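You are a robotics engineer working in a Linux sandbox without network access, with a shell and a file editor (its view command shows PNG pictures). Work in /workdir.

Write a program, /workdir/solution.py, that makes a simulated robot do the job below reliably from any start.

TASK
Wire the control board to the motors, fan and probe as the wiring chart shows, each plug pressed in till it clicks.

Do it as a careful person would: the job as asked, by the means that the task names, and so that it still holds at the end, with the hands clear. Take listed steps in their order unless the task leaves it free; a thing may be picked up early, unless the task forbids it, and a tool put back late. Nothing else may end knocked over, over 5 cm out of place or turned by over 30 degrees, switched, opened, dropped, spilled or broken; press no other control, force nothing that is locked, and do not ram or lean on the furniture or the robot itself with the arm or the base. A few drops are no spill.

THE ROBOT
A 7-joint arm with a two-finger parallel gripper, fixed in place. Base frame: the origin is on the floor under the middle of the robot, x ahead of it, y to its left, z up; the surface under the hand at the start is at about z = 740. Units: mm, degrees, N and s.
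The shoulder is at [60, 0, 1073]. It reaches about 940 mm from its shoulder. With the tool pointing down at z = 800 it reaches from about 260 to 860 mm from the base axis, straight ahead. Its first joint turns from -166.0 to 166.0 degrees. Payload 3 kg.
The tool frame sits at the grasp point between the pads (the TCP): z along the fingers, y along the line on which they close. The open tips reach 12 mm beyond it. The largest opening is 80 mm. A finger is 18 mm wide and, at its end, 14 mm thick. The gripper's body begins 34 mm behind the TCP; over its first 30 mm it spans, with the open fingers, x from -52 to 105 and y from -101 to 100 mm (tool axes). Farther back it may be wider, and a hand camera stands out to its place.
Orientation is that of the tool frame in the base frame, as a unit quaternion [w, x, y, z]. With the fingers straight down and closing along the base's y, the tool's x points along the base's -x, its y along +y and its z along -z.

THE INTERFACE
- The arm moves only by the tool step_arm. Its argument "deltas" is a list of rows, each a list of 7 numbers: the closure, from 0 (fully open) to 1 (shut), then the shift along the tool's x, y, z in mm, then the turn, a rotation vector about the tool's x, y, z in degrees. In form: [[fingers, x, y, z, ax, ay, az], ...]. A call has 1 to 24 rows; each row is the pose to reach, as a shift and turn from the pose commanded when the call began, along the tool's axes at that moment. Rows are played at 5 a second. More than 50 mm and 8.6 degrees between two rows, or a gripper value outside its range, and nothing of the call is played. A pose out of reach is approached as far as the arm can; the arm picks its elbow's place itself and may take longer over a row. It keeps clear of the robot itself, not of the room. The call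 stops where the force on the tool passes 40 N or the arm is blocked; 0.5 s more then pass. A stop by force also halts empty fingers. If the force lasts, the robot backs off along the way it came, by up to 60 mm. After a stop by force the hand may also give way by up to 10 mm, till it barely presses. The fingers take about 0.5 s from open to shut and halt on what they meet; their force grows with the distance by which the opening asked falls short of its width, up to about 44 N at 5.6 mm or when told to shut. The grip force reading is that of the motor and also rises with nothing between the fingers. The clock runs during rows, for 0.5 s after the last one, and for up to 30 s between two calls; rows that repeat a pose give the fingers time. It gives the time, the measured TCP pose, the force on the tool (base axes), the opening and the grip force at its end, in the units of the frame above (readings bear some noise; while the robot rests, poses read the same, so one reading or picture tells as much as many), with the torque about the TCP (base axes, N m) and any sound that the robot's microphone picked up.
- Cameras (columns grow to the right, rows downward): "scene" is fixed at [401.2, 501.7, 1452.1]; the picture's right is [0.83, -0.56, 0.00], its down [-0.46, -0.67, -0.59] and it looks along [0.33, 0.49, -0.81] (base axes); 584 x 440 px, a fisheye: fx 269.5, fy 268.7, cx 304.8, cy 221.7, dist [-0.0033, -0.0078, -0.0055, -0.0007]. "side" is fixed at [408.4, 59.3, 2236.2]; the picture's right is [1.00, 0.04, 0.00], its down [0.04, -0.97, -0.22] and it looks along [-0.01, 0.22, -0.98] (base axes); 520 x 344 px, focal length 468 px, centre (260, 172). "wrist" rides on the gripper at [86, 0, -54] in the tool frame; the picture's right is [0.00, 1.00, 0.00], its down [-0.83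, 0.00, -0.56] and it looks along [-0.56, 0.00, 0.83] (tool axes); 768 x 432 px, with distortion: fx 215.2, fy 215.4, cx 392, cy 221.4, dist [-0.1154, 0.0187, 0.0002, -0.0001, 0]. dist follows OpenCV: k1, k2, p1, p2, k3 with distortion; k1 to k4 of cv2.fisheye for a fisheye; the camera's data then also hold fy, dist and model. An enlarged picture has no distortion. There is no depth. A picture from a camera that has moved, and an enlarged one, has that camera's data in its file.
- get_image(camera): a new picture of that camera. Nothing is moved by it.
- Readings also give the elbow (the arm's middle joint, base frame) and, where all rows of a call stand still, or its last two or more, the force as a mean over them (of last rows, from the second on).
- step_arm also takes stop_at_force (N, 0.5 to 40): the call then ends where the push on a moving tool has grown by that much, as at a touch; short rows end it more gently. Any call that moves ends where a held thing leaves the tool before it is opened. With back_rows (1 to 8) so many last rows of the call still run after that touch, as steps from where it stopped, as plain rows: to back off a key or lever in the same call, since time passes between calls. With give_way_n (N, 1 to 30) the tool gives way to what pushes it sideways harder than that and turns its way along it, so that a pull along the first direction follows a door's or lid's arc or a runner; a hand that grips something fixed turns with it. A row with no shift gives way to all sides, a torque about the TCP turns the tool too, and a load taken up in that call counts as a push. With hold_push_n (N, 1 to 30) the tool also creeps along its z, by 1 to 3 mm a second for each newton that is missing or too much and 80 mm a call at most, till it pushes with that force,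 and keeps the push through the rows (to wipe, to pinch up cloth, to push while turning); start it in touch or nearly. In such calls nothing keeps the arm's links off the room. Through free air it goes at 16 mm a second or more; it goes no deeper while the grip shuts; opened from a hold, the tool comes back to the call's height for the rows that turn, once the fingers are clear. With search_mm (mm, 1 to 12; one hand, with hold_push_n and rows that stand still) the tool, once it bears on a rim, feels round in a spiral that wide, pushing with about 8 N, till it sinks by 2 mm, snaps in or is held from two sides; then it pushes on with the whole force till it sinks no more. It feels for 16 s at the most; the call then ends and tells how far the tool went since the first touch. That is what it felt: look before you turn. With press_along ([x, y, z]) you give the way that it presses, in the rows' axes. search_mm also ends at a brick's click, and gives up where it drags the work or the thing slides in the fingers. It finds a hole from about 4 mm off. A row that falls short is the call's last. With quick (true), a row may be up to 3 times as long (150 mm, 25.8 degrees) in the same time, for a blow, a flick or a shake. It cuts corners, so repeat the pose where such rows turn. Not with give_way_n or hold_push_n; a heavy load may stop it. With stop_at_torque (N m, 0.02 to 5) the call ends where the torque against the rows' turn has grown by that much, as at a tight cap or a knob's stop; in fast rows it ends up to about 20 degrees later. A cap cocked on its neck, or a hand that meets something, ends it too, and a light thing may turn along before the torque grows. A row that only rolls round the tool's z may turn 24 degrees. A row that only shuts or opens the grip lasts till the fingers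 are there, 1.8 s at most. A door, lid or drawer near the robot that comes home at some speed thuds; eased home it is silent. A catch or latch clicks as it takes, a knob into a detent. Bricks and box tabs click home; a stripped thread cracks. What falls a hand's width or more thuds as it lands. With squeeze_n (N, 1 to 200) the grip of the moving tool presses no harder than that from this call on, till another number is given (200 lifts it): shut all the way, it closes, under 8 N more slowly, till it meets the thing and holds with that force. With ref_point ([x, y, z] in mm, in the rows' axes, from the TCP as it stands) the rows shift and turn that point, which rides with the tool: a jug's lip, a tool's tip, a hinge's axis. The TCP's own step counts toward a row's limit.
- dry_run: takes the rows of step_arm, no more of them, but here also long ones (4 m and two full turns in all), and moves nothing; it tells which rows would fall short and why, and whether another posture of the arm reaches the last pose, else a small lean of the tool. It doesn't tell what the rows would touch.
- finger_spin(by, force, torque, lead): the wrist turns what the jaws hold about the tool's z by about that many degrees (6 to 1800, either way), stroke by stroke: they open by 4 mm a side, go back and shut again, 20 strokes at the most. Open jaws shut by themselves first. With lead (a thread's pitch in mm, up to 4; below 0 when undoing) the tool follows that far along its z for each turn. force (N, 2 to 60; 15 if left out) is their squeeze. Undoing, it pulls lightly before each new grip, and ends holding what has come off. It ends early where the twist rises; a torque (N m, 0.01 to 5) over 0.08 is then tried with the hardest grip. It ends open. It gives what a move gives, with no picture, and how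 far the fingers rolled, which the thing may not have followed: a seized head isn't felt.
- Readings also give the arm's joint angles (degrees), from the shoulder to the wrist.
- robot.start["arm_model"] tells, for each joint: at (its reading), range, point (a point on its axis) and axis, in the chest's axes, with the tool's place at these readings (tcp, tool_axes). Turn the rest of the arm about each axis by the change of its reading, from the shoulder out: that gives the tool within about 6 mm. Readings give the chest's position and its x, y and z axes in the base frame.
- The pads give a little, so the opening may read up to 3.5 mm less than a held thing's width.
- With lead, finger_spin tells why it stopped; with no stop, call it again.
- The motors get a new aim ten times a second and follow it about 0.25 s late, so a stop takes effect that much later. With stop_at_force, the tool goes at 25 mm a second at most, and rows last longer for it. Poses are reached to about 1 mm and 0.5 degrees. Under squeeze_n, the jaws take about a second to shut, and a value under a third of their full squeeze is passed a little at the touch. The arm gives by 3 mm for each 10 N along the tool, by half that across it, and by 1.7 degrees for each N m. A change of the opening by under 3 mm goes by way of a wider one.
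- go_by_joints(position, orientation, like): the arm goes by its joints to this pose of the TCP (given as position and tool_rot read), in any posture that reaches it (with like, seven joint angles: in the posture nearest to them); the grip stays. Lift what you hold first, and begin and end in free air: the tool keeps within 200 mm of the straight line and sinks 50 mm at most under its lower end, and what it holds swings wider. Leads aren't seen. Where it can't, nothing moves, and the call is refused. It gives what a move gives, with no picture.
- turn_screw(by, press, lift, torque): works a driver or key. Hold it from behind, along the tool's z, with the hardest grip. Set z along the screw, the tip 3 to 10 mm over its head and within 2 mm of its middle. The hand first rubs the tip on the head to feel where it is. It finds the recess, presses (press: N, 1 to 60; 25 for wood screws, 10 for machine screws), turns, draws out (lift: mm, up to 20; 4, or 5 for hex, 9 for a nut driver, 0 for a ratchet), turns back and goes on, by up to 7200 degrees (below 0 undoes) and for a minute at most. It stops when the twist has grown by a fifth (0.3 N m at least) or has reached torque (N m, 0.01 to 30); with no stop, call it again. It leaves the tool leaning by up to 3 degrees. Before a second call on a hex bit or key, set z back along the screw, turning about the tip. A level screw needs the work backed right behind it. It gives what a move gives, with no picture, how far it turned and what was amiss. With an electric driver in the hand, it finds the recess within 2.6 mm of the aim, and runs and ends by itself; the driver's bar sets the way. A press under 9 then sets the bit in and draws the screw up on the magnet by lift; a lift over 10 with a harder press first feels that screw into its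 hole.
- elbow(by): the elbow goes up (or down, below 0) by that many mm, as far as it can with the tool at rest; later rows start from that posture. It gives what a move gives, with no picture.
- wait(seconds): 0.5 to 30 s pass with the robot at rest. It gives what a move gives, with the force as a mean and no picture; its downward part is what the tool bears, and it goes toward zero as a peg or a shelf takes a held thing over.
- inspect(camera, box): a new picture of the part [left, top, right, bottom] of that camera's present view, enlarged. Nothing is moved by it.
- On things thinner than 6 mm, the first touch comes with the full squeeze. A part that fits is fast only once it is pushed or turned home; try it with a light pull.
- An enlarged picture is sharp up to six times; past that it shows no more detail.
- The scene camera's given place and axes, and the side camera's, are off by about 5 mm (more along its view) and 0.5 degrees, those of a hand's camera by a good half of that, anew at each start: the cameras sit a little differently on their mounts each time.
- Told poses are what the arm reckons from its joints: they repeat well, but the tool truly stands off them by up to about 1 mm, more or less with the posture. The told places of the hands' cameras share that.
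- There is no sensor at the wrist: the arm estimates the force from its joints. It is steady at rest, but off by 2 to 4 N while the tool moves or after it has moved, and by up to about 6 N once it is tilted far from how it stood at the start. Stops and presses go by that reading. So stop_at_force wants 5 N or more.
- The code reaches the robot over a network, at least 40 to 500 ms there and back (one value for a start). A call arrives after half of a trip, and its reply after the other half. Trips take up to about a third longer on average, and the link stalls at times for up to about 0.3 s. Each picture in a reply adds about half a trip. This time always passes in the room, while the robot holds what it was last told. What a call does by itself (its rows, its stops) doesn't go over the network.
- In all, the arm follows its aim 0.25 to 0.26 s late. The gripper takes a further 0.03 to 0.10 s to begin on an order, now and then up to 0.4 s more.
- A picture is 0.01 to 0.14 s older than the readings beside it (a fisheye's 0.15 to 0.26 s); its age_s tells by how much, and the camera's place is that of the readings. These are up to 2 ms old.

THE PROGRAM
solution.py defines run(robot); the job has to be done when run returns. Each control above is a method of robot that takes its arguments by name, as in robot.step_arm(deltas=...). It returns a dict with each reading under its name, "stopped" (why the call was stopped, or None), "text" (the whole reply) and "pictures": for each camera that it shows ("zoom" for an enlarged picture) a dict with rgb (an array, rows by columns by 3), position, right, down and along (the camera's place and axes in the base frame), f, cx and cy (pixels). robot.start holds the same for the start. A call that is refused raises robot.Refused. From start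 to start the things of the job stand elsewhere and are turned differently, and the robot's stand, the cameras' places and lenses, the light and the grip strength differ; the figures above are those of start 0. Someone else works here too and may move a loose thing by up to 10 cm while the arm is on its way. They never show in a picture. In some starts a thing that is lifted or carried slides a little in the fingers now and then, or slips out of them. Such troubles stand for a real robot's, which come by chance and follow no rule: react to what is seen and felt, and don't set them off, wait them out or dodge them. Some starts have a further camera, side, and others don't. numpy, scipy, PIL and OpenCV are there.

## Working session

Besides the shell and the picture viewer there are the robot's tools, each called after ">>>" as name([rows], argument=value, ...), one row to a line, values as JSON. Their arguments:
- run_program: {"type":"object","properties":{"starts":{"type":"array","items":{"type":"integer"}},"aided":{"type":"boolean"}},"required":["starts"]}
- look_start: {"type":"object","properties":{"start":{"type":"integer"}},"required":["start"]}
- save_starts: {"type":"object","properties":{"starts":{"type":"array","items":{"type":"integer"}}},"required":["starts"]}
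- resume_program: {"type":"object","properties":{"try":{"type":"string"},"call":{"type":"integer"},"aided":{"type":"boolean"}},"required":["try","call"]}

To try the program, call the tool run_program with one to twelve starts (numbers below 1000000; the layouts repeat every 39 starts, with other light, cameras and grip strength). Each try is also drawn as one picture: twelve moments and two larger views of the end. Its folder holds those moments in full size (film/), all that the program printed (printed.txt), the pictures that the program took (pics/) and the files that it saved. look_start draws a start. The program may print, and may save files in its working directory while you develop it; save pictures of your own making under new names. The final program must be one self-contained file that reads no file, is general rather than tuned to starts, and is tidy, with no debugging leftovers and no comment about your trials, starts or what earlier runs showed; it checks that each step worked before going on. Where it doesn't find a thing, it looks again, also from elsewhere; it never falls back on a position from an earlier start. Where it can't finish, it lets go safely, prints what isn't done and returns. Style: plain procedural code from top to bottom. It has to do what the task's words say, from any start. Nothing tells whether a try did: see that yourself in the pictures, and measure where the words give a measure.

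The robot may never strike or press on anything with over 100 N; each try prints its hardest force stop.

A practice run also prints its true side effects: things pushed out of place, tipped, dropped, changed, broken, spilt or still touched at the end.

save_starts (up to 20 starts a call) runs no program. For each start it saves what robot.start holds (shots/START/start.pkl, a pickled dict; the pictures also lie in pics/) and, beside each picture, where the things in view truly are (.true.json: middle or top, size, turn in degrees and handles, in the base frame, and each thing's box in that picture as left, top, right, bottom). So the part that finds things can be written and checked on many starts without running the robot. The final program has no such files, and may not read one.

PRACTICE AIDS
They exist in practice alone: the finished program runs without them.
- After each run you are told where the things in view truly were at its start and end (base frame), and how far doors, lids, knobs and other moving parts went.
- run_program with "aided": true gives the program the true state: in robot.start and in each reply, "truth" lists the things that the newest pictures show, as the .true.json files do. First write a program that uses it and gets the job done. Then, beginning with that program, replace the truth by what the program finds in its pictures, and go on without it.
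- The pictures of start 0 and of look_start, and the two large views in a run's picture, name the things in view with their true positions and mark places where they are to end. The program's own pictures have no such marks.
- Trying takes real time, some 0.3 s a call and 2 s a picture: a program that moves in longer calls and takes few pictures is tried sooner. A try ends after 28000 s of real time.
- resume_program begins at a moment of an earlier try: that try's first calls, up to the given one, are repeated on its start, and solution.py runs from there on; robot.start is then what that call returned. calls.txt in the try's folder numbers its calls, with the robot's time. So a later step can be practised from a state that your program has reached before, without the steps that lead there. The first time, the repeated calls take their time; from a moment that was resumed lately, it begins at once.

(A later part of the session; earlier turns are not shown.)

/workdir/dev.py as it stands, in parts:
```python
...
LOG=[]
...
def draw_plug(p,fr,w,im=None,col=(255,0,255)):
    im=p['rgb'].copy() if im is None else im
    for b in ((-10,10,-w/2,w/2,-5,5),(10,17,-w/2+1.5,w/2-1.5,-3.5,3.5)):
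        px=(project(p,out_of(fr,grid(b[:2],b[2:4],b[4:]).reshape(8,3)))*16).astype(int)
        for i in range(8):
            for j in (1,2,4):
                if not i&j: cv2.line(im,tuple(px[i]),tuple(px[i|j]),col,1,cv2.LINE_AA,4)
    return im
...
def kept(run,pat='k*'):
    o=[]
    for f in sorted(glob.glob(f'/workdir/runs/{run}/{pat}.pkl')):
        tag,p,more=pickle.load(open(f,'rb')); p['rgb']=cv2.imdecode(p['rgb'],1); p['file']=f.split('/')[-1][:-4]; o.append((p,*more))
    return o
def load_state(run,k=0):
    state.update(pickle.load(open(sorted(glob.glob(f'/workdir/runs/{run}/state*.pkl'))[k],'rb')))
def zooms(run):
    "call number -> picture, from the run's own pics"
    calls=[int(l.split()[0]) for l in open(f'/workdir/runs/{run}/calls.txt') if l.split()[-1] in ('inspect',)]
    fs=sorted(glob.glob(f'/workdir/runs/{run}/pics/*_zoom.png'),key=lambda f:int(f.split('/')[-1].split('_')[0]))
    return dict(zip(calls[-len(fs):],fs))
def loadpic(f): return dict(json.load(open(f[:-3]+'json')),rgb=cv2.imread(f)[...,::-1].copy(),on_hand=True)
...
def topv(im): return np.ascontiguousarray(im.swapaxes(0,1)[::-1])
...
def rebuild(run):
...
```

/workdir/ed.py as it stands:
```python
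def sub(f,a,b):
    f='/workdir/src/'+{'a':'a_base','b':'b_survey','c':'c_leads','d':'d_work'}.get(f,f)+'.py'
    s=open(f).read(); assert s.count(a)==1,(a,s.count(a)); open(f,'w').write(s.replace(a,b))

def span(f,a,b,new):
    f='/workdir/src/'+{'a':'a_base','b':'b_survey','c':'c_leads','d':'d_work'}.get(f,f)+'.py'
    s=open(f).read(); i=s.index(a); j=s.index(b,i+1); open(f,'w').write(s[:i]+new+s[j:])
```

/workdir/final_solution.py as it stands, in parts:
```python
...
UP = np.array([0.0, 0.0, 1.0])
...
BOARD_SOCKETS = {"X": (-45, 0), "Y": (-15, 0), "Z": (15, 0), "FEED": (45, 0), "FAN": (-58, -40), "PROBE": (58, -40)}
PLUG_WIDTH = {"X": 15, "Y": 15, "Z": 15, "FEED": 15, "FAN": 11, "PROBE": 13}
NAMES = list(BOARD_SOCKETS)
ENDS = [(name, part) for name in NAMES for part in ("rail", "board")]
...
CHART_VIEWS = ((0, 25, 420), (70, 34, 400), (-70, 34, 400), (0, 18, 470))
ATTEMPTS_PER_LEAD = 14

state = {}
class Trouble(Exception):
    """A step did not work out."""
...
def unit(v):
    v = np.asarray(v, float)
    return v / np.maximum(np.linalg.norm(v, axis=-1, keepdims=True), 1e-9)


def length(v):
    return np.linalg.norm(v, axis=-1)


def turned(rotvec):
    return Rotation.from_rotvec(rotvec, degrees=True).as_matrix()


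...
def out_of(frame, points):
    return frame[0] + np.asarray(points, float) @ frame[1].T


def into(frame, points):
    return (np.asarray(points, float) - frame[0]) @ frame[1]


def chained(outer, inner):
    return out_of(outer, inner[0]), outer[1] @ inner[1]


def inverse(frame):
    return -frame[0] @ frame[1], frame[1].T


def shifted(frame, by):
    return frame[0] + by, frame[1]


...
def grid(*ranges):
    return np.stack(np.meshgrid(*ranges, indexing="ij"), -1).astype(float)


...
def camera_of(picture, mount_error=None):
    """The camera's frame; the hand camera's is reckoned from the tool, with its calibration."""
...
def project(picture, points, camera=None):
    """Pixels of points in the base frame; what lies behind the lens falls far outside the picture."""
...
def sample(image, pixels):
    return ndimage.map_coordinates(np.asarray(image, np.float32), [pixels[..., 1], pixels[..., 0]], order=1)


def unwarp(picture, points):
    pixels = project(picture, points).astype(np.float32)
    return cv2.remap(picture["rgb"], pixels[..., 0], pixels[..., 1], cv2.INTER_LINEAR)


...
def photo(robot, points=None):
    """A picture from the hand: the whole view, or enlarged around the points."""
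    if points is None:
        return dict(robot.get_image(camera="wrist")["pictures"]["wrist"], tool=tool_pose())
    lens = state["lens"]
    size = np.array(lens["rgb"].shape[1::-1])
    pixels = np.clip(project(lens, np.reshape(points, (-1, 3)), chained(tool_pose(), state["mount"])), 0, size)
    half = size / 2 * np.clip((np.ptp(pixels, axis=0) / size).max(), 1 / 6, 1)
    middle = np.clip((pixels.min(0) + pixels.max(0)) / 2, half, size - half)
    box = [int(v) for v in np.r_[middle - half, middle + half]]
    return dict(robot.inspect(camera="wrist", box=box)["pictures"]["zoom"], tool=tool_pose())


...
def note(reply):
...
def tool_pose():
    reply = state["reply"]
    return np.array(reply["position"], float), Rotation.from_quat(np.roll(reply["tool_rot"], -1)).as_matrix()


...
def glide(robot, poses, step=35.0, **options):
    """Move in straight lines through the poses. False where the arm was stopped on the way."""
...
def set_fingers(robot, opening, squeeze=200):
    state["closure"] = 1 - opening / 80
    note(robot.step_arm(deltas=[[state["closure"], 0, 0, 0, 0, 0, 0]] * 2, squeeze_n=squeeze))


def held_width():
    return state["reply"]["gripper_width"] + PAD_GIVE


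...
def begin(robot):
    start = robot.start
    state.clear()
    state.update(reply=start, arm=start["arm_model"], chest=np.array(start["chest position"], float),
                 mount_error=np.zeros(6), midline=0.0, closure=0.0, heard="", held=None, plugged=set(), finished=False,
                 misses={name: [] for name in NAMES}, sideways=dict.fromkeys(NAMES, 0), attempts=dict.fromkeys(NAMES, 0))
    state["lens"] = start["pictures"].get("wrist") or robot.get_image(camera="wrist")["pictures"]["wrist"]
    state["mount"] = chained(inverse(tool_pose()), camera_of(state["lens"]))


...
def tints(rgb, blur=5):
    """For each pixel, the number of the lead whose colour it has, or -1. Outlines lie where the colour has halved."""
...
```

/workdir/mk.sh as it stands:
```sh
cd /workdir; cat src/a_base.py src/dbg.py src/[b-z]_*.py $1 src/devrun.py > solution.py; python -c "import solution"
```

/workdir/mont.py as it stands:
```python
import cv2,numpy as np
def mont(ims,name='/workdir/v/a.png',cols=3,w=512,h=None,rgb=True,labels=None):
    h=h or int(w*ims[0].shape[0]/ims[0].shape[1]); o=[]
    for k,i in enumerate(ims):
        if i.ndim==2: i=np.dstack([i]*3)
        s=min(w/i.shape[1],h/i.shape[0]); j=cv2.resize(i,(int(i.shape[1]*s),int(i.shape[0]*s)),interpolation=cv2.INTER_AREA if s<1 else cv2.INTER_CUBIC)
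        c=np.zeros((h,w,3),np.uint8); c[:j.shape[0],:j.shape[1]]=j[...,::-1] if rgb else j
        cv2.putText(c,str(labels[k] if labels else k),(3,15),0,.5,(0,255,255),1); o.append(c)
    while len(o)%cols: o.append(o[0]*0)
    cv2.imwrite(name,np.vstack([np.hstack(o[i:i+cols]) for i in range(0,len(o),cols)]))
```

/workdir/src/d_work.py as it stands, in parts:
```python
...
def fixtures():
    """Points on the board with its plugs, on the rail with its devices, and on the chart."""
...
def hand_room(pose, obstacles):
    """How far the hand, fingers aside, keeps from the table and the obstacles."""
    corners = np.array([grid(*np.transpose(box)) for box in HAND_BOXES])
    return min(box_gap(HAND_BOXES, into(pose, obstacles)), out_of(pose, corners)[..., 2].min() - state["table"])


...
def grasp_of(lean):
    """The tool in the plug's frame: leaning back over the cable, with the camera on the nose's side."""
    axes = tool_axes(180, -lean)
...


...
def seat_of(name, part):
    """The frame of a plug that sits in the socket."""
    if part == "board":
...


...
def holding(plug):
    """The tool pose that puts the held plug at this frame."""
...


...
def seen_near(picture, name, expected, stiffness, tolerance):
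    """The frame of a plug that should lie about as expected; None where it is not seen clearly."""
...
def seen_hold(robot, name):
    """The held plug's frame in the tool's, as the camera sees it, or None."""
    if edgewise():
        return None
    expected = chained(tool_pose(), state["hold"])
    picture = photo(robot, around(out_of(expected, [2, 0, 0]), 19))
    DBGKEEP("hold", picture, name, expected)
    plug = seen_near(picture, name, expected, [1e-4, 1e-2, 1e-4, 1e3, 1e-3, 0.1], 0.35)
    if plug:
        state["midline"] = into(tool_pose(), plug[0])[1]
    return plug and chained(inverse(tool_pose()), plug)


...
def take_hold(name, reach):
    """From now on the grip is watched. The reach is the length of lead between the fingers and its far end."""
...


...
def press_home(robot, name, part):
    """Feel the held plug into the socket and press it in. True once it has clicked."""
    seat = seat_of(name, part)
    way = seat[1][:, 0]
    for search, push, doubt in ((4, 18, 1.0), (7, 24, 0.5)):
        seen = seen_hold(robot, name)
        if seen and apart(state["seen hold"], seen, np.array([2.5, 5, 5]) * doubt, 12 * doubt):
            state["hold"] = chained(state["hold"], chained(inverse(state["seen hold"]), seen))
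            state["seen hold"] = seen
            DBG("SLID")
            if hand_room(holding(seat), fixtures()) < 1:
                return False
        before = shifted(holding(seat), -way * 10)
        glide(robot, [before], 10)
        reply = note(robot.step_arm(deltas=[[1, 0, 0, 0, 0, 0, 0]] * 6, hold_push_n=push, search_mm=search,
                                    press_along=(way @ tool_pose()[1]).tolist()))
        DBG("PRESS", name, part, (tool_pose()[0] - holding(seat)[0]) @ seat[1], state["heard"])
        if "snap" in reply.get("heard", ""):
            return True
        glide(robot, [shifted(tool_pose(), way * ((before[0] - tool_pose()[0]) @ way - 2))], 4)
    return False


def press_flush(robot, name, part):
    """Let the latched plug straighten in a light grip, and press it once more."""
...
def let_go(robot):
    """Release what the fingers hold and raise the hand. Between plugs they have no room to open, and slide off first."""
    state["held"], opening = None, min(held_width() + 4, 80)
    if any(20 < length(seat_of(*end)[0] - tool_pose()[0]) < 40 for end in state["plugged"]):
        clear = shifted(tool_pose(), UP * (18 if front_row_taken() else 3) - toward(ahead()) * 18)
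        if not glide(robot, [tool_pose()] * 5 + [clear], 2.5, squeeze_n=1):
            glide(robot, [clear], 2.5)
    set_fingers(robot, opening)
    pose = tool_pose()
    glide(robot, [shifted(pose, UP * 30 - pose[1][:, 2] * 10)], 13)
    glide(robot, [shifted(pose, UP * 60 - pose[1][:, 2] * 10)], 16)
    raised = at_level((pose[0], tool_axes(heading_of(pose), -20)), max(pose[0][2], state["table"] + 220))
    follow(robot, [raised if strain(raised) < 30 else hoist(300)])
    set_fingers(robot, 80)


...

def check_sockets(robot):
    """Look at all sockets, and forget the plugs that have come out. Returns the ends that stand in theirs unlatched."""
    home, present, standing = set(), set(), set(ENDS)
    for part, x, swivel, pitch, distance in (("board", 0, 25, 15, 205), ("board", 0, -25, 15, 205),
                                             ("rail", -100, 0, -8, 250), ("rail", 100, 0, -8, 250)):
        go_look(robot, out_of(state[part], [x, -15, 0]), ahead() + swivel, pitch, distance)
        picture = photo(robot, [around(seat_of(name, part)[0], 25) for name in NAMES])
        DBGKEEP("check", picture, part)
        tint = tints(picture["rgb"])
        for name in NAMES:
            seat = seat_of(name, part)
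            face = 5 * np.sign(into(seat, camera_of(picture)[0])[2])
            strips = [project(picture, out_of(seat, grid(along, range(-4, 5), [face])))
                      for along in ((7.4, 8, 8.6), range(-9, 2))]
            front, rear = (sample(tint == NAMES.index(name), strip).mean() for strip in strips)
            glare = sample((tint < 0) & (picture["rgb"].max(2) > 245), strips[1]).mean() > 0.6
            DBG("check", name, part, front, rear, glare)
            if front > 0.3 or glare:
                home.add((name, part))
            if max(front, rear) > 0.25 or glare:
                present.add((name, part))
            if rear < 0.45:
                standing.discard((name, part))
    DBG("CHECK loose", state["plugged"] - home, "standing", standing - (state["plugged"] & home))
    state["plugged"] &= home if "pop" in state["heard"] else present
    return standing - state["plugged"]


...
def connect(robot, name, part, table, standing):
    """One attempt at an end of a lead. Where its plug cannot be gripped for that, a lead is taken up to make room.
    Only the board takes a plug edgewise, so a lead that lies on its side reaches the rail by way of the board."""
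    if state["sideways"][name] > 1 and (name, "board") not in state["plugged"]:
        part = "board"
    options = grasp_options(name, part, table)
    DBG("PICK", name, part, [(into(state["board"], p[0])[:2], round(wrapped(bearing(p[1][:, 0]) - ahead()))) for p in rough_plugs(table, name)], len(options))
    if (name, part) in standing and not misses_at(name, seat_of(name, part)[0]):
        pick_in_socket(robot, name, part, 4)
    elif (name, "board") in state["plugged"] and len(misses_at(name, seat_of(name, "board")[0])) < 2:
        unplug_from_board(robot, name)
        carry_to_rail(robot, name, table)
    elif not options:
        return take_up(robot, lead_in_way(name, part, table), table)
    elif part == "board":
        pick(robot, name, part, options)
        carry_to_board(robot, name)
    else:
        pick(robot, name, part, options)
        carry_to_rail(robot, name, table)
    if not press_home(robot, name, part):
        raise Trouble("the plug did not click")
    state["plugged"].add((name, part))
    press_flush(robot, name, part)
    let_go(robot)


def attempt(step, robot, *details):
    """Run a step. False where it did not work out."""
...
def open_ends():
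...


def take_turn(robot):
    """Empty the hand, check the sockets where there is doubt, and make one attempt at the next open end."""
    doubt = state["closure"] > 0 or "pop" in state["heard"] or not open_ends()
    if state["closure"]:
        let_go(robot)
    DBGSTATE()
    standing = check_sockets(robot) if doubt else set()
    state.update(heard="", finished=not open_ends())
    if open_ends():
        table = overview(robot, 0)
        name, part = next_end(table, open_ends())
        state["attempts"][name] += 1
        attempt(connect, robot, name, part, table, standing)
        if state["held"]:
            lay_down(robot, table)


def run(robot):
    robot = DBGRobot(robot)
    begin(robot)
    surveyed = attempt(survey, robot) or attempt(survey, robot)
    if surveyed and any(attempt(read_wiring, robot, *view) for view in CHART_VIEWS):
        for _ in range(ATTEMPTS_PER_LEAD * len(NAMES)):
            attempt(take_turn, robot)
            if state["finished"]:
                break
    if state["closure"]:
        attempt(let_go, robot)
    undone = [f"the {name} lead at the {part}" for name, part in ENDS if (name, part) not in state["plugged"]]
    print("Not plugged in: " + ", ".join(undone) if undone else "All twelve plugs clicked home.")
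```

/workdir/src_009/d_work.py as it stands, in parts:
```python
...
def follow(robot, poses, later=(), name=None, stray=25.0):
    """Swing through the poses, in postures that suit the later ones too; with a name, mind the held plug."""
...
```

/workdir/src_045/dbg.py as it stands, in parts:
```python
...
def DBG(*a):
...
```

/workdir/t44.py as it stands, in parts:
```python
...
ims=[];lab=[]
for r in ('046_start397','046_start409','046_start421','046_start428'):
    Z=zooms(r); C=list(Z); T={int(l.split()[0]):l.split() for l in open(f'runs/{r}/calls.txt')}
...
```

View /workdir/v/a.png

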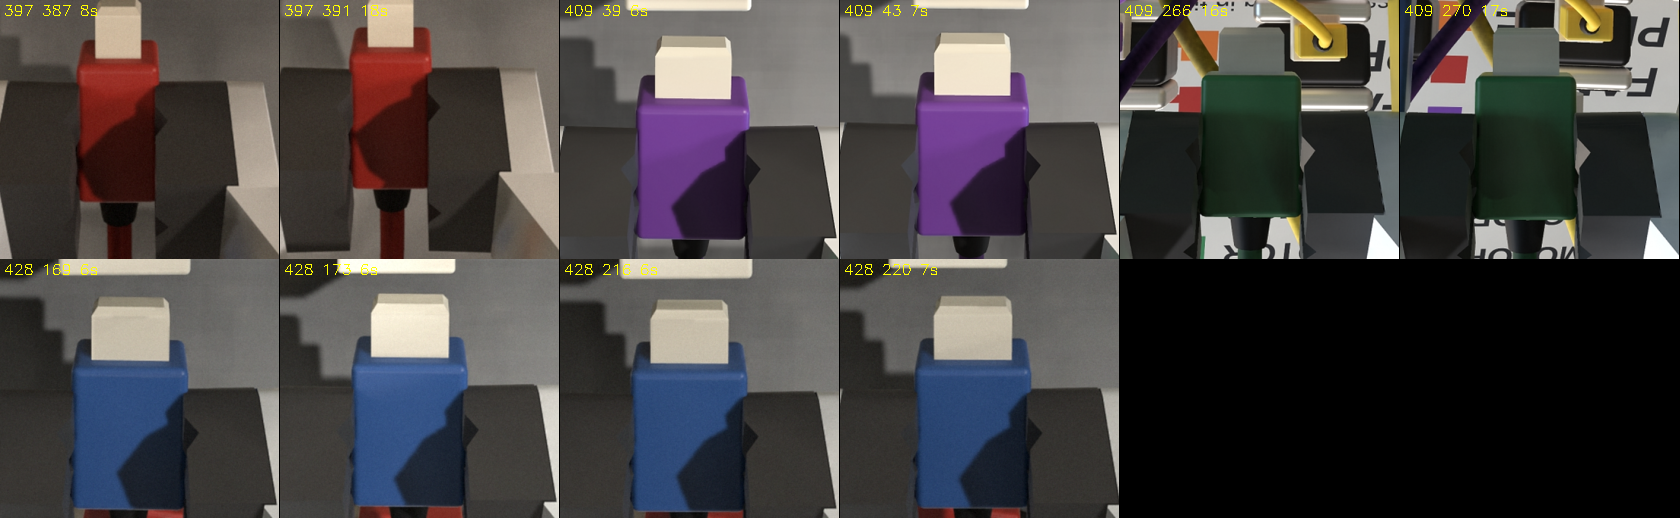

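```bash
cd /workdir && cat > t45.py <<'E'
exec(open('dev.py').read())
ims=[];lab=[];OUT=[]
for r,calls in (('046_start397',[387]),('046_start409',[39,266]),('046_start428',[169,216]),('046_start421',[])):
    P=rebuild(r); pickle.dump(dict(state),open(f'runs/{r}/state000.pkl','wb')); C=list(P)
    for c in calls:
        k=C.index(c)-1; k-=C[k]>c-3
        for q in (C[k],c):
            p=P[q](); cam=camera_of(p); d=unit(out_of(p['tool'],[0,0,10])-cam[0]); y=p['tool'][1][:,1]; v=np.cross(d,y)
            g=grid(np.arange(-22,20,.14),np.arange(-12,12,.14)); ims.append(unwarp(p,out_of(p['tool'],[0,0,10])+g[...,:1]*v+g[...,1:]*y)); lab.append(f'{r[-3:]} {q} {np.degrees(np.arcsin(p["tool"][1][2,0])):.0f}')
        part='board' if c==266 else 'rail'
        print(r,c,into(state[part],P[c]()['tool'][0]),into(state[part],P[c+4]()['tool'][0]),np.degrees(np.arcsin(P[c+4]()["tool"][1][2,0])))
mont(ims,cols=10,w=172,labels=lab)
E
python t45.py
```

```text
046_start397 387 [-179.69  -24.01   10.49] [-181.9   -21.64   15.04] 18.38106896618664
046_start409 39 [ 36.79 -27.97  10.43] [ 36.91 -25.42  18.05] 25.276199292953137
046_start409 266 [-15.48 -10.07  30.45] [-11.52 -16.94  29.55] -47.9856101743957
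046_start428 169 [108.16 -28.22  12.04] [109.73 -25.82  18.88] 29.877511777170696
046_start428 216 [107.83 -28.53  10.92] [111.05 -26.81  19.39] 28.162087190006186
```

View /workdir/v/a.png

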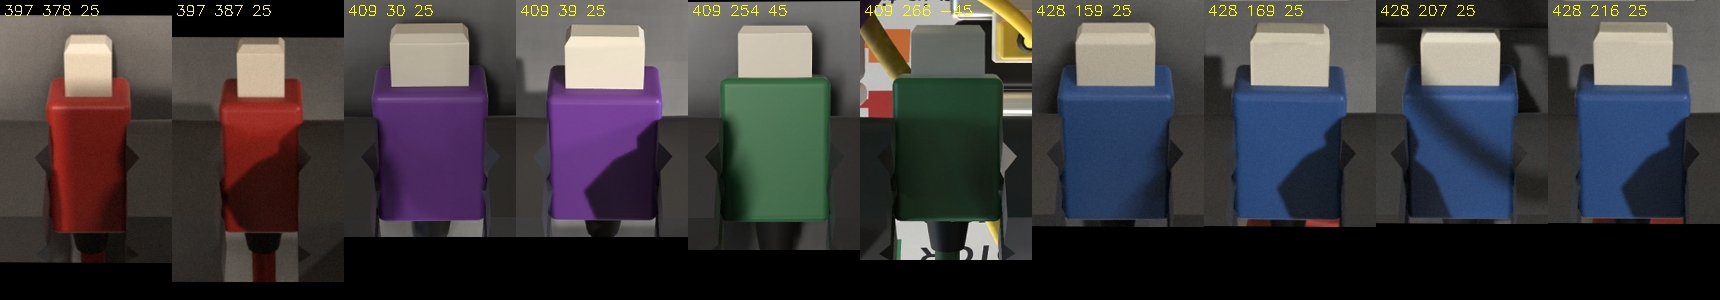

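```bash
cd /workdir && cat >> dev.py <<'E'
def pics_of(run):
    import os
    if not os.path.exists(f'/workdir/runs/{run}/state000.pkl'):
        rebuild(run); pickle.dump(dict(state),open(f'/workdir/runs/{run}/state000.pkl','wb'))
    load_state(run,0)
    def pic(f):
        p=loadpic(f); p['tool']=chained(camera_of(p),inverse(state['mount'])); return p
    return {c:(lambda f=f:pic(f)) for c,f in zooms(run).items()}
E
cat > t46.py <<'E'
exec(open('dev.py').read())
ims=[];lab=[]
for r,name,lean,calls in (('046_start397','FAN',25,[378,387,391]),('046_start409','FEED',25,[30,39,43]),('046_start409','Y',45,[254,266,270]),('046_start428','Z',25,[159,169,173,207,216,220])):
    P=pics_of(r); hold=inverse(grasp_of(lean))
    for c in calls:
        p=P[c](); exp=chained(p['tool'],hold); LOG.clear()
        plug=seen_near(p,name,exp,[1e-4, 1e-2, 1e-4, 1e3, 1e-3, 0.1],9); print(r,c,*LOG[-1][1:])
E
python t46.py; grep -h -B1 SLID runs/04[01]*/dbg.txt | grep near | cut -c1-80; grep -h PRESS runs/04[01]*/dbg.txt | grep -v snap | cut -c1-80
```

```text
046_start397 378 FAN 0.15092767553274022 [-3.51 -0.09 -3.53] [-0.03  9.72  1.09]
046_start397 387 FAN 0.13044891184152557 [-3.86 -0.09 -4.02] [-0.02 10.44  0.77]
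046_start397 391 FAN 0.13625842513040054 [-3.91 -0.13 -3.88] [-0.01  8.04  0.98]
046_start409 30 FEED 0.109460466230909 [ 0.99 -0.11  0.78] [-0.    1.74  0.43]
046_start409 39 FEED 0.16417067721486092 [-1.89  0.09 -3.95] [ 0.02  4.43 -0.22]
046_start409 43 FEED 0.1707352260334624 [ 0.82 -0.27  0.4 ] [-0.01 -0.82 -0.  ]
046_start409 254 Y 0.11625357742997863 [ 1.36 -0.12  0.74] [-0.01  2.32  0.08]
046_start409 266 Y 0.126203628664925 [ 1.2  -0.27 -0.84] [ 0.02  2.25 -0.05]
046_start409 270 Y 0.1175449869462422 [ 1.23 -0.18 -0.44] [ 0.01  2.4  -0.15]
046_start428 159 Z 0.13658858413497607 [0.87 0.23 0.28] [ 0.    2.12 -0.24]
046_start428 169 Z 0.18840984757989646 [-2.15  0.44 -4.47] [ 0.07  8.15 -0.13]
046_start428 173 Z 0.13579826437764694 [ 0.48  0.1  -0.33] [ 0.02  2.7  -0.59]
046_start428 207 Z 0.20356600876483652 [ 0.72  0.14 -0.16] [-0.04  2.24 -0.01]
046_start428 216 Z 0.16997206310431162 [-1.71  0.43 -4.08] [0.03 6.9  0.27]
046_start428 220 Z 0.13679607485731443 [-1.75  0.47 -4.12] [0.03 6.93 0.25]
[38 67.6] near FEED 0.14 [-3.  -0.1 -3.9] [ 0.  12.5  0.2]
[42 76.6] near FEED 0.12 [ 1.5 -0.6  5.6] [-0.  -2.5 -0.5]
[172 307.9] near Z 0.18 [-3. -0. -5.] [0.1 9.7 0.1]
[101 204.1] near Y 0.28 [-2.4 -0.4 -2.4] [ 0.  10.8  0.1]
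[38 54.4] near FEED 0.15 [-3.9  0.3 -5. ] [ 0.   6.2 -0.1]
[100 154.8] near Z 0.21 [-2.2  0.3 -5.3] [ 0.1  8.  -0.2]
[174 268.4] near FEED 0.12 [-3.2  0.2 -4.6] [ 0.   7.8 -0. ]
[241 375.6] near Z 0.15 [-3.2  0.2 -5.5] [-0.   8.   0.4]
[391 597.5] near PROBE 0.18 [ 2.2 -0.3 -5.5] [ 0.  -0.   0.1]
[172 263.1] near Z 0.18 [-1.6  0.8 -8.8] [-0.1 -0.6 -0.1]
[176 270.3] near Z 0.19 [2.  0.3 4. ] [0.  1.8 0.3]
[263 412.1] near Y 0.15 [-2.5 -0.2 -3.6] [-0.   7.2  0.4]
[40 75.2] PRESS FEED rail [-0.9 -0.2  3.5] 
[174 315.3] PRESS Z rail [-1.2 -0.7  4.1] 
[178 323.8] PRESS Z rail [-0.8 -2.3  4. ] 
[325 580.5] PRESS Y board [-6.9 -0.3 -2.6] 
[176 275.4] PRESS FEED rail [-1.4 -1.7  5.3] 
[393 603.5] PRESS PROBE board [-0.6  3.   2.2] 
[397 609.6] PRESS PROBE board [-0.1 -0.5  2.1] 
[174 269.1] PRESS Z rail [-0.6 -1.1  5.3] 
```

```bash
cd /workdir && cat > t47.py <<'E'
import glob,re,numpy as np
np.set_printoptions(precision=1,suppress=True)
vec=lambda l:[np.array(x.split(),float) for x in re.findall(r'\[([-\d\. ]+)\]',l)[1:]]
n=0;R=[]
for f in sorted(glob.glob('runs/0[234]*/dbg.txt')):
    if f[5:8] not in ('024','025','032','040','041'): continue
    L=[l for l in open(f) if re.search(r'\] (near|PRESS|SLID|PICK|LINE)',l)]
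    for i,l in enumerate(L):
        if 'PICK' in l: first=None; done=False
        elif 'near' in l:
            last=vec(l); first=first or last; slid=False
        elif 'SLID' in l: slid=True
        elif 'PRESS' in l and first and not done:
            done=True; n+=1; d=last[0]-first[0]; res=vec(l)[0]; true=-(res-d*slid)
            R.append((l.split()[4]=='rail',*true))
            if slid or np.abs(d).max()>3.3 or abs(true[2])>2.8 or 'snap' not in l: print(f[5:8],f[14:17],*l.split()[3:5],'seen',d[::2],round(last[1][1]-first[1][1]),'SLID'*slid,'true',true[::2],'' if 'snap' in l else 'NOCLICK')
print(n)
E
python t47.py
```

```text
024 125 Y board seen [ 2.6 -1.4] -1 SLID true [ 1.4 -1. ] 
024 127 X rail seen [-1.7 -5.6] -3 SLID true [-2.4 -3.8] 
024 132 FEED rail seen [-2.1 -3.4] 5 SLID true [-1.5  0.8] 
025 138 Y board seen [-0.4 -3.4] 1  true [-0.7 -0. ] 
025 138 FAN board seen [-0.4 -3.9] 1  true [-1.2 -1. ] 
025 141 Z rail seen [-1.7 -3.3] 0  true [-0.2  0.2] 
025 147 FEED rail seen [-0.4 -0.7] 0  true [-2.3 -6.9] 
025 148 FEED board seen [ 5.4 -2.7] -2 SLID true [ 4.6 -2.8] 
025 149 Z rail seen [ 0.2 -2.2] -1  true [-0.4 -3.2] 
025 150 Y rail seen [-2.3 -3.5] 4 SLID true [-1.6 -0.8] 
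032 172 Y rail seen [-2.3 -3.5] 4 SLID true [-1.1  1.3] 
032 172 Z rail seen [-2.9 -4.5] 8 SLID true [-3.   0.8] 
032 175 FEED rail seen [-2.2 -3.7] 4 SLID true [-1.2  0.4] 
032 175 Z rail seen [-2.1 -3.6] 4 SLID true [-1.5  0.5] 
032 193 X rail seen [4.8 3.2] -5  true [ 0.9 -0.9] 
032 193 FEED rail seen [4.3 1.1] -7  true [1.7 1.1] 
040 233 FEED rail seen [-2.8 -4.6] 7 SLID true [-1.9 -8.1] NOCLICK
040 233 Z rail seen [-2.8 -4.7] 7 SLID true [-1.6 -8.8] NOCLICK
040 233 Y board seen [-0.2 -2. ] 0  true [6.9 2.6] NOCLICK
040 278 Y rail seen [-0.7  1.9] 16 SLID true [-0.3  2.4] 
040 279 FEED rail seen [-2.  -3.5] 4 SLID true [-0.7  0.5] 
040 279 Z rail seen [-0.1 -3.8] 6 SLID true [3.3 0.7] 
040 288 FEED rail seen [-2.3 -3.7] 6 SLID true [-0.9 -9. ] NOCLICK
040 288 Z rail seen [-2.3 -4.1] 6 SLID true [-0.7  0.6] 
041 263 PROBE board seen [ 2.2 -6. ] -1 SLID true [ 2.8 -8.2] NOCLICK
041 270 Z rail seen [-1.9 -3.3] 4  true [-1.5 -0.8] 
041 272 Z rail seen [-2.5 -8.2] -3 SLID true [ -1.9 -13.5] NOCLICK
041 272 Y board seen [  0.8 -13.5] 0  true [-0.3 -2.6] 
041 296 Y rail seen [-2.2 -3.4] 4 SLID true [-1.4  0.5] 
622
```

```bash
cd /workdir && cat > t48.py <<'E'
exec(open('dev.py').read())
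P=pics_of('046_start409'); ims=[]
p=P[246](); ims.append(topv(unwarp(p,out_of(state['board'],grid(np.arange(-150,150,.5),np.arange(-40,130,.5),[0])[:,:,0]))))
for c in (264,266,270):
    p=P[c](); ims.append(draw_plug(p,seat_of('Y','board'),15))
mont(ims,cols=2,w=700)
E
python t48.py; sed -n '258,274p' runs/046_start409/calls.txt | tr '\n' ';'
```

```text
258 434.4 s go_by_joints;259 435.9 s go_by_joints;260 437.7 s go_by_joints;261 439.6 s go_by_joints;262 440.7 s step_arm;263 442.1 s step_arm;264 442.2 s inspect;265 443.9 s step_arm;266 444.1 s inspect;267 445.2 s step_arm;268 461.1 s step_arm;269 462.1 s step_arm;270 462.3 s inspect;271 463.4 s step_arm;272 480.3 s step_arm;273 481.4 s step_arm;274 482.9 s step_arm;
```

View /workdir/v/a.png

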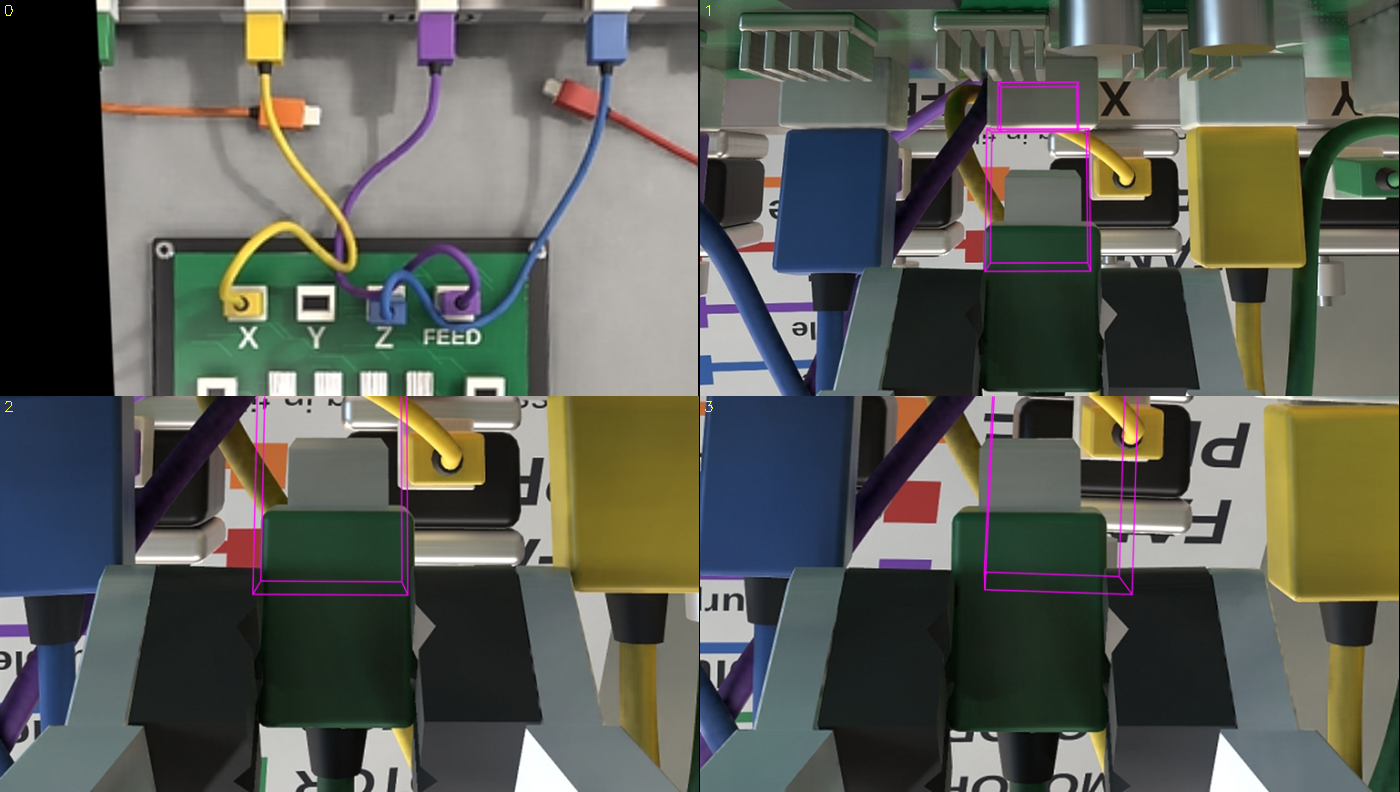

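```bash
cd /workdir && cat > t49.py <<'E'
exec(open('dev.py').read())
def feats(p,tint,name,part):
    seat=seat_of(name,part); face=np.sign(into(seat,camera_of(p)[0])[2]); h=PLUG_WIDTH[name]/2-2; own=tint==NAMES.index(name)
    def share(m,along,across,out): return sample(m,project(p,out_of(seat,grid(along,across,[face*out])))).mean()
    return [share(own,(7.4,8,8.6),range(-4,5),5),min(share(tint>=0,(5,6,7),np.linspace(0.3,1,4)*h*s,5) for s in (-1,1)),max(share(own,(11,12,13),np.linspace(0,1,4)*h*s,7.5) for s in (-1,1))]
G={'rail':[],'board':[]}
def both(ps,part):
    T=[tints(p['rgb']) for p in ps]
    return {n:np.array([feats(p,t,n,part) for p,t in zip(ps,T)]) for n in NAMES}
for r in sorted(glob.glob('runs/04[014]_*')+glob.glob('runs/025_*')):
    if 'All twelve' not in open(r+'/printed.txt').read(): continue
    r=r[5:]; K=[k[0] for k in kept(r,'k*check')[-4:]]; load_state(r,-1)
    for part,ps in (('board',K[:2]),('rail',K[2:])):
        for n,f in both(ps,part).items():
            G[part].append(f)
            if (f[:,1]-f[:,2]).min()<0.7: print(r,n,part,f.ravel())
print({k:len(v) for k,v in G.items()})
P=pics_of('046_start409')
for c in (326,352,398,446,744,879):
    F=both([P[c](),P[c+2]()],'board'); print(c,'Y',F['Y'].ravel(),'X',F['X'].ravel())
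E
python t49.py | tail -50
```

```text
025_start147 Z rail [1. 1. 1. 1. 1. 0.]
040_start211 Z rail [1.   1.   0.33 1.   1.   0.  ]
040_start233 Y rail [1.   1.   0.   1.   0.99 0.89]
044_start272 FAN board [0.   0.39 0.   0.11 0.98 0.  ]
044_start272 Z rail [1.   0.83 0.33 1.   1.   0.  ]
044_start272 PROBE rail [0.83 0.51 0.   1.   1.   0.  ]
{'rail': 192, 'board': 192}
326 Y [0.98 1.   0.   1.   1.   0.  ] X [0. 0. 0. 0. 0. 0.]
352 Y [0.63 1.   0.   0.99 1.   0.  ] X [0. 0. 0. 0. 0. 0.]
398 Y [0.7  0.98 0.   0.86 1.   0.  ] X [0.34 0.58 0.   0.58 0.75 0.  ]
446 Y [0.77 1.   0.   0.91 1.   0.  ] X [0.27 0.45 0.   0.11 0.18 0.  ]
744 Y [1.   0.77 0.   0.77 0.39 0.  ] X [1. 1. 0. 1. 1. 0.]
879 Y [1.   1.   0.   0.74 0.36 0.  ] X [1. 1. 0. 1. 1. 0.]
```

```bash
cd /workdir && sed -i 's/,max(share(own,(11,12,13).*/,1-share((p["rgb"].max(2)<90)\&(tint<0)|(tint>=0)\&~own,(-10.7,-11.5,-12.3),(-1,0,1),2.5)]/; s/if (f\[:,1\]-f\[:,2\]).min()<0.7: print/if 0: print/' t49.py && sed -i 's/^print({k:len.*/for k,v in G.items(): v=np.array(v); print(k,np.histogram(v[:,:,2].max(1),[0,.2,.4,.6,.8,.95,1.01])[0],np.histogram(v[:,:,2].min(1),[0,.2,.4,.6,.8,.95,1.01])[0])/' t49.py && python t49.py; grep -c "heard': '[a-z, ]*pop" runs/04[014]*/dbg.txt | grep -v ":0"; grep -ho "'heard': '[^']*'" runs/0*/dbg.txt | sort | uniq -c
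```

```text
rail [156  19   7   7   1   2] [189   2   1   0   0   0]
board [118  34  17  12   4   7] [155  18   8   4   5   2]
326 Y [0.98 1.   0.09 1.   1.   0.08] X [0.   0.   1.   0.   0.   0.58]
352 Y [0.63 1.   0.   0.99 1.   0.  ] X [0.   0.   1.   0.   0.   0.43]
398 Y [0.7  0.98 1.   0.86 1.   1.  ] X [0.34 0.58 1.   0.58 0.75 1.  ]
446 Y [0.77 1.   1.   0.91 1.   1.  ] X [0.27 0.45 1.   0.11 0.18 1.  ]
744 Y [1.   0.77 0.63 0.77 0.39 1.  ] X [1.   1.   0.   1.   1.   0.33]
879 Y [1.   1.   0.45 0.74 0.36 1.  ] X [1.   1.   0.11 1.   1.   0.33]
runs/041_start270/dbg.txt:1
     14 'heard': 'pop'
      1 'heard': 'pop, snap'
    965 'heard': 'snap'
      6 'heard': 'thud'
      5 'heard': 'thud, thud'
```

```bash
cd /workdir && python - <<'E'
import glob,re,collections,os
C=collections.Counter()
for r in glob.glob('runs/0*'):
    if os.path.exists(r+'/dbg.txt') and 'All twelve' in open(r+'/printed.txt').read():
        h=' '.join(re.findall(r"'heard': '([^']*)'",open(r+'/dbg.txt').read())); C[h.count('snap'),h.count('pop')]+=1
print(C)
E
grep -n '"heard"' src/[a-d]_*.py | grep -v DBG | cut -c1-170
```

```text
Counter({(12, 0): 49, (13, 1): 2})
src/a_base.py:305:    state["heard"] += str(reply.get("heard", ""))
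src/d_work.py:371:        if "snap" in reply.get("heard", ""):
src/d_work.py:545:    state["plugged"] &= home if "pop" in state["heard"] else present
src/d_work.py:604:    doubt = state["closure"] > 0 or "pop" in state["heard"] or not open_ends()
```

```bash
cd /workdir && python - <<'E'
exec(open('ed.py').read())
# depth-free hold
sub('d','''    """The held plug's frame in the tool's, as the camera sees it, or None."""''',
'''    """The held plug's frame in the tool's, as the camera sees it, or None. One view does not tell its distance."""''')
sub('d','''    if plug:
        state["midline"] = into(tool_pose(), plug[0])[1]
    return plug and chained(inverse(tool_pose()), plug)
''','''    if not plug:
        return None
    lens = camera_of(picture)[0]
    place = lens + unit(plug[0] - lens) * length(expected[0] - lens)
    state["midline"] = into(tool_pose(), place)[1]
    return chained(inverse(tool_pose()), (place, plug[1]))
''')
span('d','    for search, push, doubt in','        DBG("PRESS"','''    for press in PRESSES:
        seen = seen_hold(robot, name)
        if seen and length(seen[0] - state["seen hold"][0]) > 1.5:
            state["hold"] = shifted(state["hold"], (seen[0] - state["seen hold"][0]) * [1, 0, 1])
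            DBG("SLID", seen[0] - state["seen hold"][0])
            state["seen hold"] = seen
            if hand_room(holding(seat), fixtures()) < 1:
                return False
        before = shifted(holding(seat), -way * 10)
        glide(robot, [before], 10)
        rows = [[1, 0, 0, 0, 0, 0, 0]] * (6 if "search_mm" in press else 15)
        reply = note(robot.step_arm(deltas=rows, press_along=(way @ tool_pose()[1]).tolist(), **press))
''')
sub('a','ATTEMPTS_PER_LEAD = 14','PRESSES = ({"hold_push_n": 18, "search_mm": 4}, {"hold_push_n": 20}, {"hold_push_n": 24, "search_mm": 7})\nATTEMPTS_PER_LEAD = 14')
# release
sub('d','''    if any(20 < length(seat_of(*end)[0] - tool_pose()[0]) < 40 for end in state["plugged"]):
''','''    beside = [into(tool_pose(), seat_of(*end)[0]) for end in state["plugged"]]
    if any(abs(place[1]) > 20 and length(place) < 40 for place in beside):
''')
# sound balance
sub('d','''def check_sockets(robot):
    """Look at all sockets, and forget the plugs that have come out. Returns the ends that stand in theirs unlatched."""
    home, present, standing = set(), set(), set(ENDS)
''','''def latched():
    """How many plugs are latched, going by the sounds that they make as they go in and come out."""
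    return state["heard"].count("snap") - state["heard"].count("pop")


def check_sockets(robot):
    """Look at all sockets, and forget the plugs that have come out; where more were heard to than are seen to, also
    those under most suspicion. Returns the ends that stand in their sockets but do not count as latched."""
    home, present, crooked, standing = set(), set(), set(), set(ENDS)
''')
sub('d','''            DBG("check", name, part, front, rear, glare)
''','''            corners = [out_of(seat, grid([5, 6, 7], side * np.linspace(1.5, PLUG_WIDTH[name] / 2 - 2, 4), [face])) for side in (-1, 1)]
            DBG("check", name, part, front, rear, glare)
            if not glare and min(sample(tint >= 0, project(picture, corner)).mean() for corner in corners) < 0.6:
                crooked.add((name, part))
''')
sub('d','''    state["plugged"] &= home if "pop" in state["heard"] else present
''','''    state["plugged"] &= home - crooked if latched() < len(state["plugged"]) else present
    state["plugged"] = set(sorted(state["plugged"], key=state["suspicion"].get)[:latched()])
    DBG("CHECK kept", len(state["plugged"]), latched(), crooked & present)
''')
sub('d','''    state["plugged"].add((name, part))
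''','''    state["plugged"].add((name, part))
    # A plug that comes out unseen is most likely the newest, and least likely one that has just been seated anew.
    state["suspicion"][name, part] = state["reply"]["clock"] * (-1 if (name, part) in standing else 1)
''')
sub('d','''"pop" in state["heard"] or not open_ends()''','''latched() < len(state["plugged"]) or not open_ends()''')
sub('d','''    state.update(heard="", finished=not open_ends())''','''    state["finished"] = not open_ends()''')
span('b','                 mount_error=np.zeros(6)','    state["lens"]','''                 mount_error=np.zeros(6), midline=0.0, closure=0.0, heard="", held=None, finished=False,
                 plugged=set(), suspicion={}, misses={name: [] for name in NAMES},
                 sideways=dict.fromkeys(NAMES, 0), attempts=dict.fromkeys(NAMES, 0))
''')
sub('d','''            corners = [out_of(seat, grid([5, 6, 7], side * np.linspace(1.5, PLUG_WIDTH[name] / 2 - 2, 4), [face])) for side in (-1, 1)]
''','''            corners = [out_of(seat, grid([5, 6, 7], side * np.linspace(1.5, PLUG_WIDTH[name] / 2 - 2, 4), [face]))
                       for side in (-1, 1)]
''')
s=open('src/d_work.py').read().replace('@ seat[1], state["heard"])','@ seat[1], latched(), state["reply"].get("heard", ""))'); open('src/d_work.py','w').write(s)
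E
cat > edge.py <<'E'

LIMIT[0]=900
PRESSES=(PRESSES[1],PRESSES[0],PRESSES[2])
_turn=take_turn; DONE=set()
def edge_test(robot,name):
    DBG("SHIFT edgewise",name)
    g=grasp_of(45); w=PLUG_WIDTH[name]
    h=inverse(shifted(g,np.array([-5,0,5-w/2]))); state["hold"]=h[0],h[1]@turned([90*np.sign(BOARD_SOCKETS[name][0]),0,0])
    pose=holding(seat_of(name,"board"))
    follow(robot,[shifted(pose,UP*90)],[pose]); set_fingers(robot,24); glide(robot,[pose],6); set_fingers(robot,0)
    DBG("SHIFT width",held_width()); take_hold(name,255); state["plugged"].discard((name,"board")); state["seen hold"]=state["hold"]
    glide(robot,[shifted(pose,UP*14)],3)
    if not press_home(robot,name,"board"): raise Trouble("no click")
    state["plugged"].add((name,"board")); state["suspicion"][name,"board"]=state["reply"]["clock"]
    press_flush(robot,name,"board"); let_go(robot); DBG("SHIFT done",latched())
def take_turn(robot):
    _turn(robot); n=len(state["plugged"])
    if n==8 and n not in DONE:
        DONE.add(n)
        for name in ("Y","Z","X"):
            if latched()==8: attempt(edge_test,robot,name)
    if n in (3,4) and n not in DONE:
        DONE.add(n); DBG("SHIFT fake pop"); state["heard"]+="pop"; _turn(robot); state["heard"]+="snap"
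E
sh mk.sh edge.py
```

```text
(no output)
```

>>> run_program(starts=[409,428])

```text
start 409: the program ran to its end; ended at 968 s after 669 calls; force stops 2, the hardest at 40 N; side effects: none; picture: runs/048_start409/film.png
truly, at the start (base frame, mm): yellow lead middle [520.0, 121.0, 742.0]; yellow plug middle [426.0, 222.0, 745.0], turned 43.0 degrees; yellow plug middle [615.0, 20.0, 745.0], turned -137.0 degrees; green lead middle [147.0, 657.0, 742.0]; green plug middle [38.0, 742.0, 745.0], turned 53.0 degrees; green plug middle [259.0, 575.0, 745.0], turned -127.0 degrees; blue lead middle [109.0, 543.0, 742.0]; blue plug middle [-6.0, 620.0, 745.0], turned 57.0 degrees; blue plug middle [227.0, 471.0, 745.0], turned -123.0 degrees; purple lead middle [587.0, 165.0, 742.0]; purple plug middle [475.0, 247.0, 745.0], turned 54.0 degrees; purple plug middle [699.0, 83.0, 745.0], turned -126.0 degrees; red lead middle [586.0, 306.0, 742.0]; red plug middle [534.0, 434.0, 745.0], turned 21.0 degrees; red plug middle [635.0, 176.0, 745.0], turned -159.0 degrees; orange lead middle [349.0, 626.0, 742.0]
truly, at the end (base frame, mm): yellow lead middle [401.0, 484.0, 778.0]; yellow plug middle [365.0, 471.0, 775.0], turned 135.0 degrees; yellow plug middle [452.0, 546.0, 776.0], turned -45.0 degrees; green lead middle [359.0, 491.0, 789.0]; green plug middle [358.0, 439.0, 769.0], turned 111.0 degrees; green plug middle [401.0, 596.0, 777.0], turned -45.0 degrees; blue lead middle [457.0, 409.0, 783.0]; blue plug middle [554.0, 444.0, 776.0], turned -45.0 degrees; blue plug middle [407.0, 427.0, 775.0], turned 136.0 degrees; purple lead middle [449.0, 423.0, 781.0]; purple plug middle [503.0, 495.0, 776.0], turned -45.0 degrees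; purple plug middle [429.0, 407.0, 775.0], turned 136.0 degrees; red lead middle [338.0, 533.0, 780.0]; red plug middle [327.0, 452.0, 775.0], turned 136.0 degrees; red plug middle [350.0, 647.0, 776.0], turned -45.0 degrees; orange lead middle [488.0, 379.0, 781.0]
Setback: the lead slipped from the fingers
Setback: the cable cannot be reached
Setback: the cable cannot be reached
Setback: the cable cannot be reached
Setback: the cable cannot be reached
Setback: the cable cannot be reached
Setback: the cable cannot be reached
Setback: the cable cannot be reached
Setback: the cable cannot be reached
Setback: the cable cannot be reached
Setback: the cable cannot be reached
Setback: the cable cannot be reached
Setback: the cable cannot be reached
Not plugged in: the Y lead at the board

start 428: the program ran to its end; ended at 1280 s after 879 calls; force stops 2, the hardest at 40 N; side effects: none; picture: runs/048_start428/film.png
truly, at the start (base frame, mm): yellow lead middle [489.0, -216.0, 742.0]; yellow plug middle [444.0, -84.0, 745.0], turned 19.0 degrees; yellow plug middle [534.0, -346.0, 745.0], turned -161.0 degrees; green lead middle [397.0, 388.0, 742.0]; green plug middle [404.0, 527.0, 745.0], turned -2.0 degrees; green plug middle [394.0, 250.0, 745.0], turned 178.0 degrees; blue lead middle [459.0, 285.0, 742.0]; blue plug middle [528.0, 406.0, 745.0], turned -29.0 degrees; blue plug middle [394.0, 163.0, 745.0], turned 151.0 degrees; purple lead middle [513.0, -176.0, 743.0]; purple plug middle [560.0, -46.0, 745.0], turned -19.0 degrees; purple plug middle [467.0, -307.0, 745.0], turned 161.0 degrees; red lead middle [581.0, -162.0, 742.0]; red plug middle [556.0, -298.0, 745.0], turned 170.0 degrees; orange lead middle [606.0,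 338.0, 742.0]; orange plug middle [584.0, 474.0, 745.0], turned 8.0 degrees
truly, at the end (base frame, mm): yellow lead middle [572.0, 119.0, 780.0]; yellow plug middle [541.0, 125.0, 775.0], turned 90.0 degrees; yellow plug middle [655.0, 117.0, 776.0], turned -90.0 degrees; green lead middle [549.0, 227.0, 757.0]; green plug middle [516.0, 230.0, 745.0], turned 10.0 degrees; green plug middle [655.0, 188.0, 776.0], turned -90.0 degrees; blue lead middle [563.0, 19.0, 788.0]; blue plug middle [655.0, -28.0, 776.0], turned -90.0 degrees; blue plug middle [539.0, 65.0, 776.0], turned 90.0 degrees; purple lead middle [570.0, 60.0, 788.0]; purple plug middle [541.0, 35.0, 774.0], turned 90.0 degrees; purple plug middle [655.0, 44.0, 776.0], turned -90.0 degrees; red lead middle [563.0, 192.0, 784.0]; red plug middle [501.0, 138.0, 775.0], turned 90.0 degrees; red plug middle [655.0, 260.0, 776.0], turned -90.0 degrees; orange lead middle [564.0, -26.0, 779.0]
Setback: something is in the fingers' way
Setback: something is in the fingers' way
Not plugged in: the Y lead at the board
```

```bash
cd /workdir && for s in 409 428; do grep -E "SHIFT|PRESS|SLID|TROUBLE|LAYD|CHECK kept" runs/047_start$s/dbg.txt | sed 's/  */ /g; s/ [0-9.]*\]/]/' | cut -c1-70; done
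```

```text
grep: runs/047_start409/dbg.txt: No such file or directory
grep: runs/047_start428/dbg.txt: No such file or directory
```

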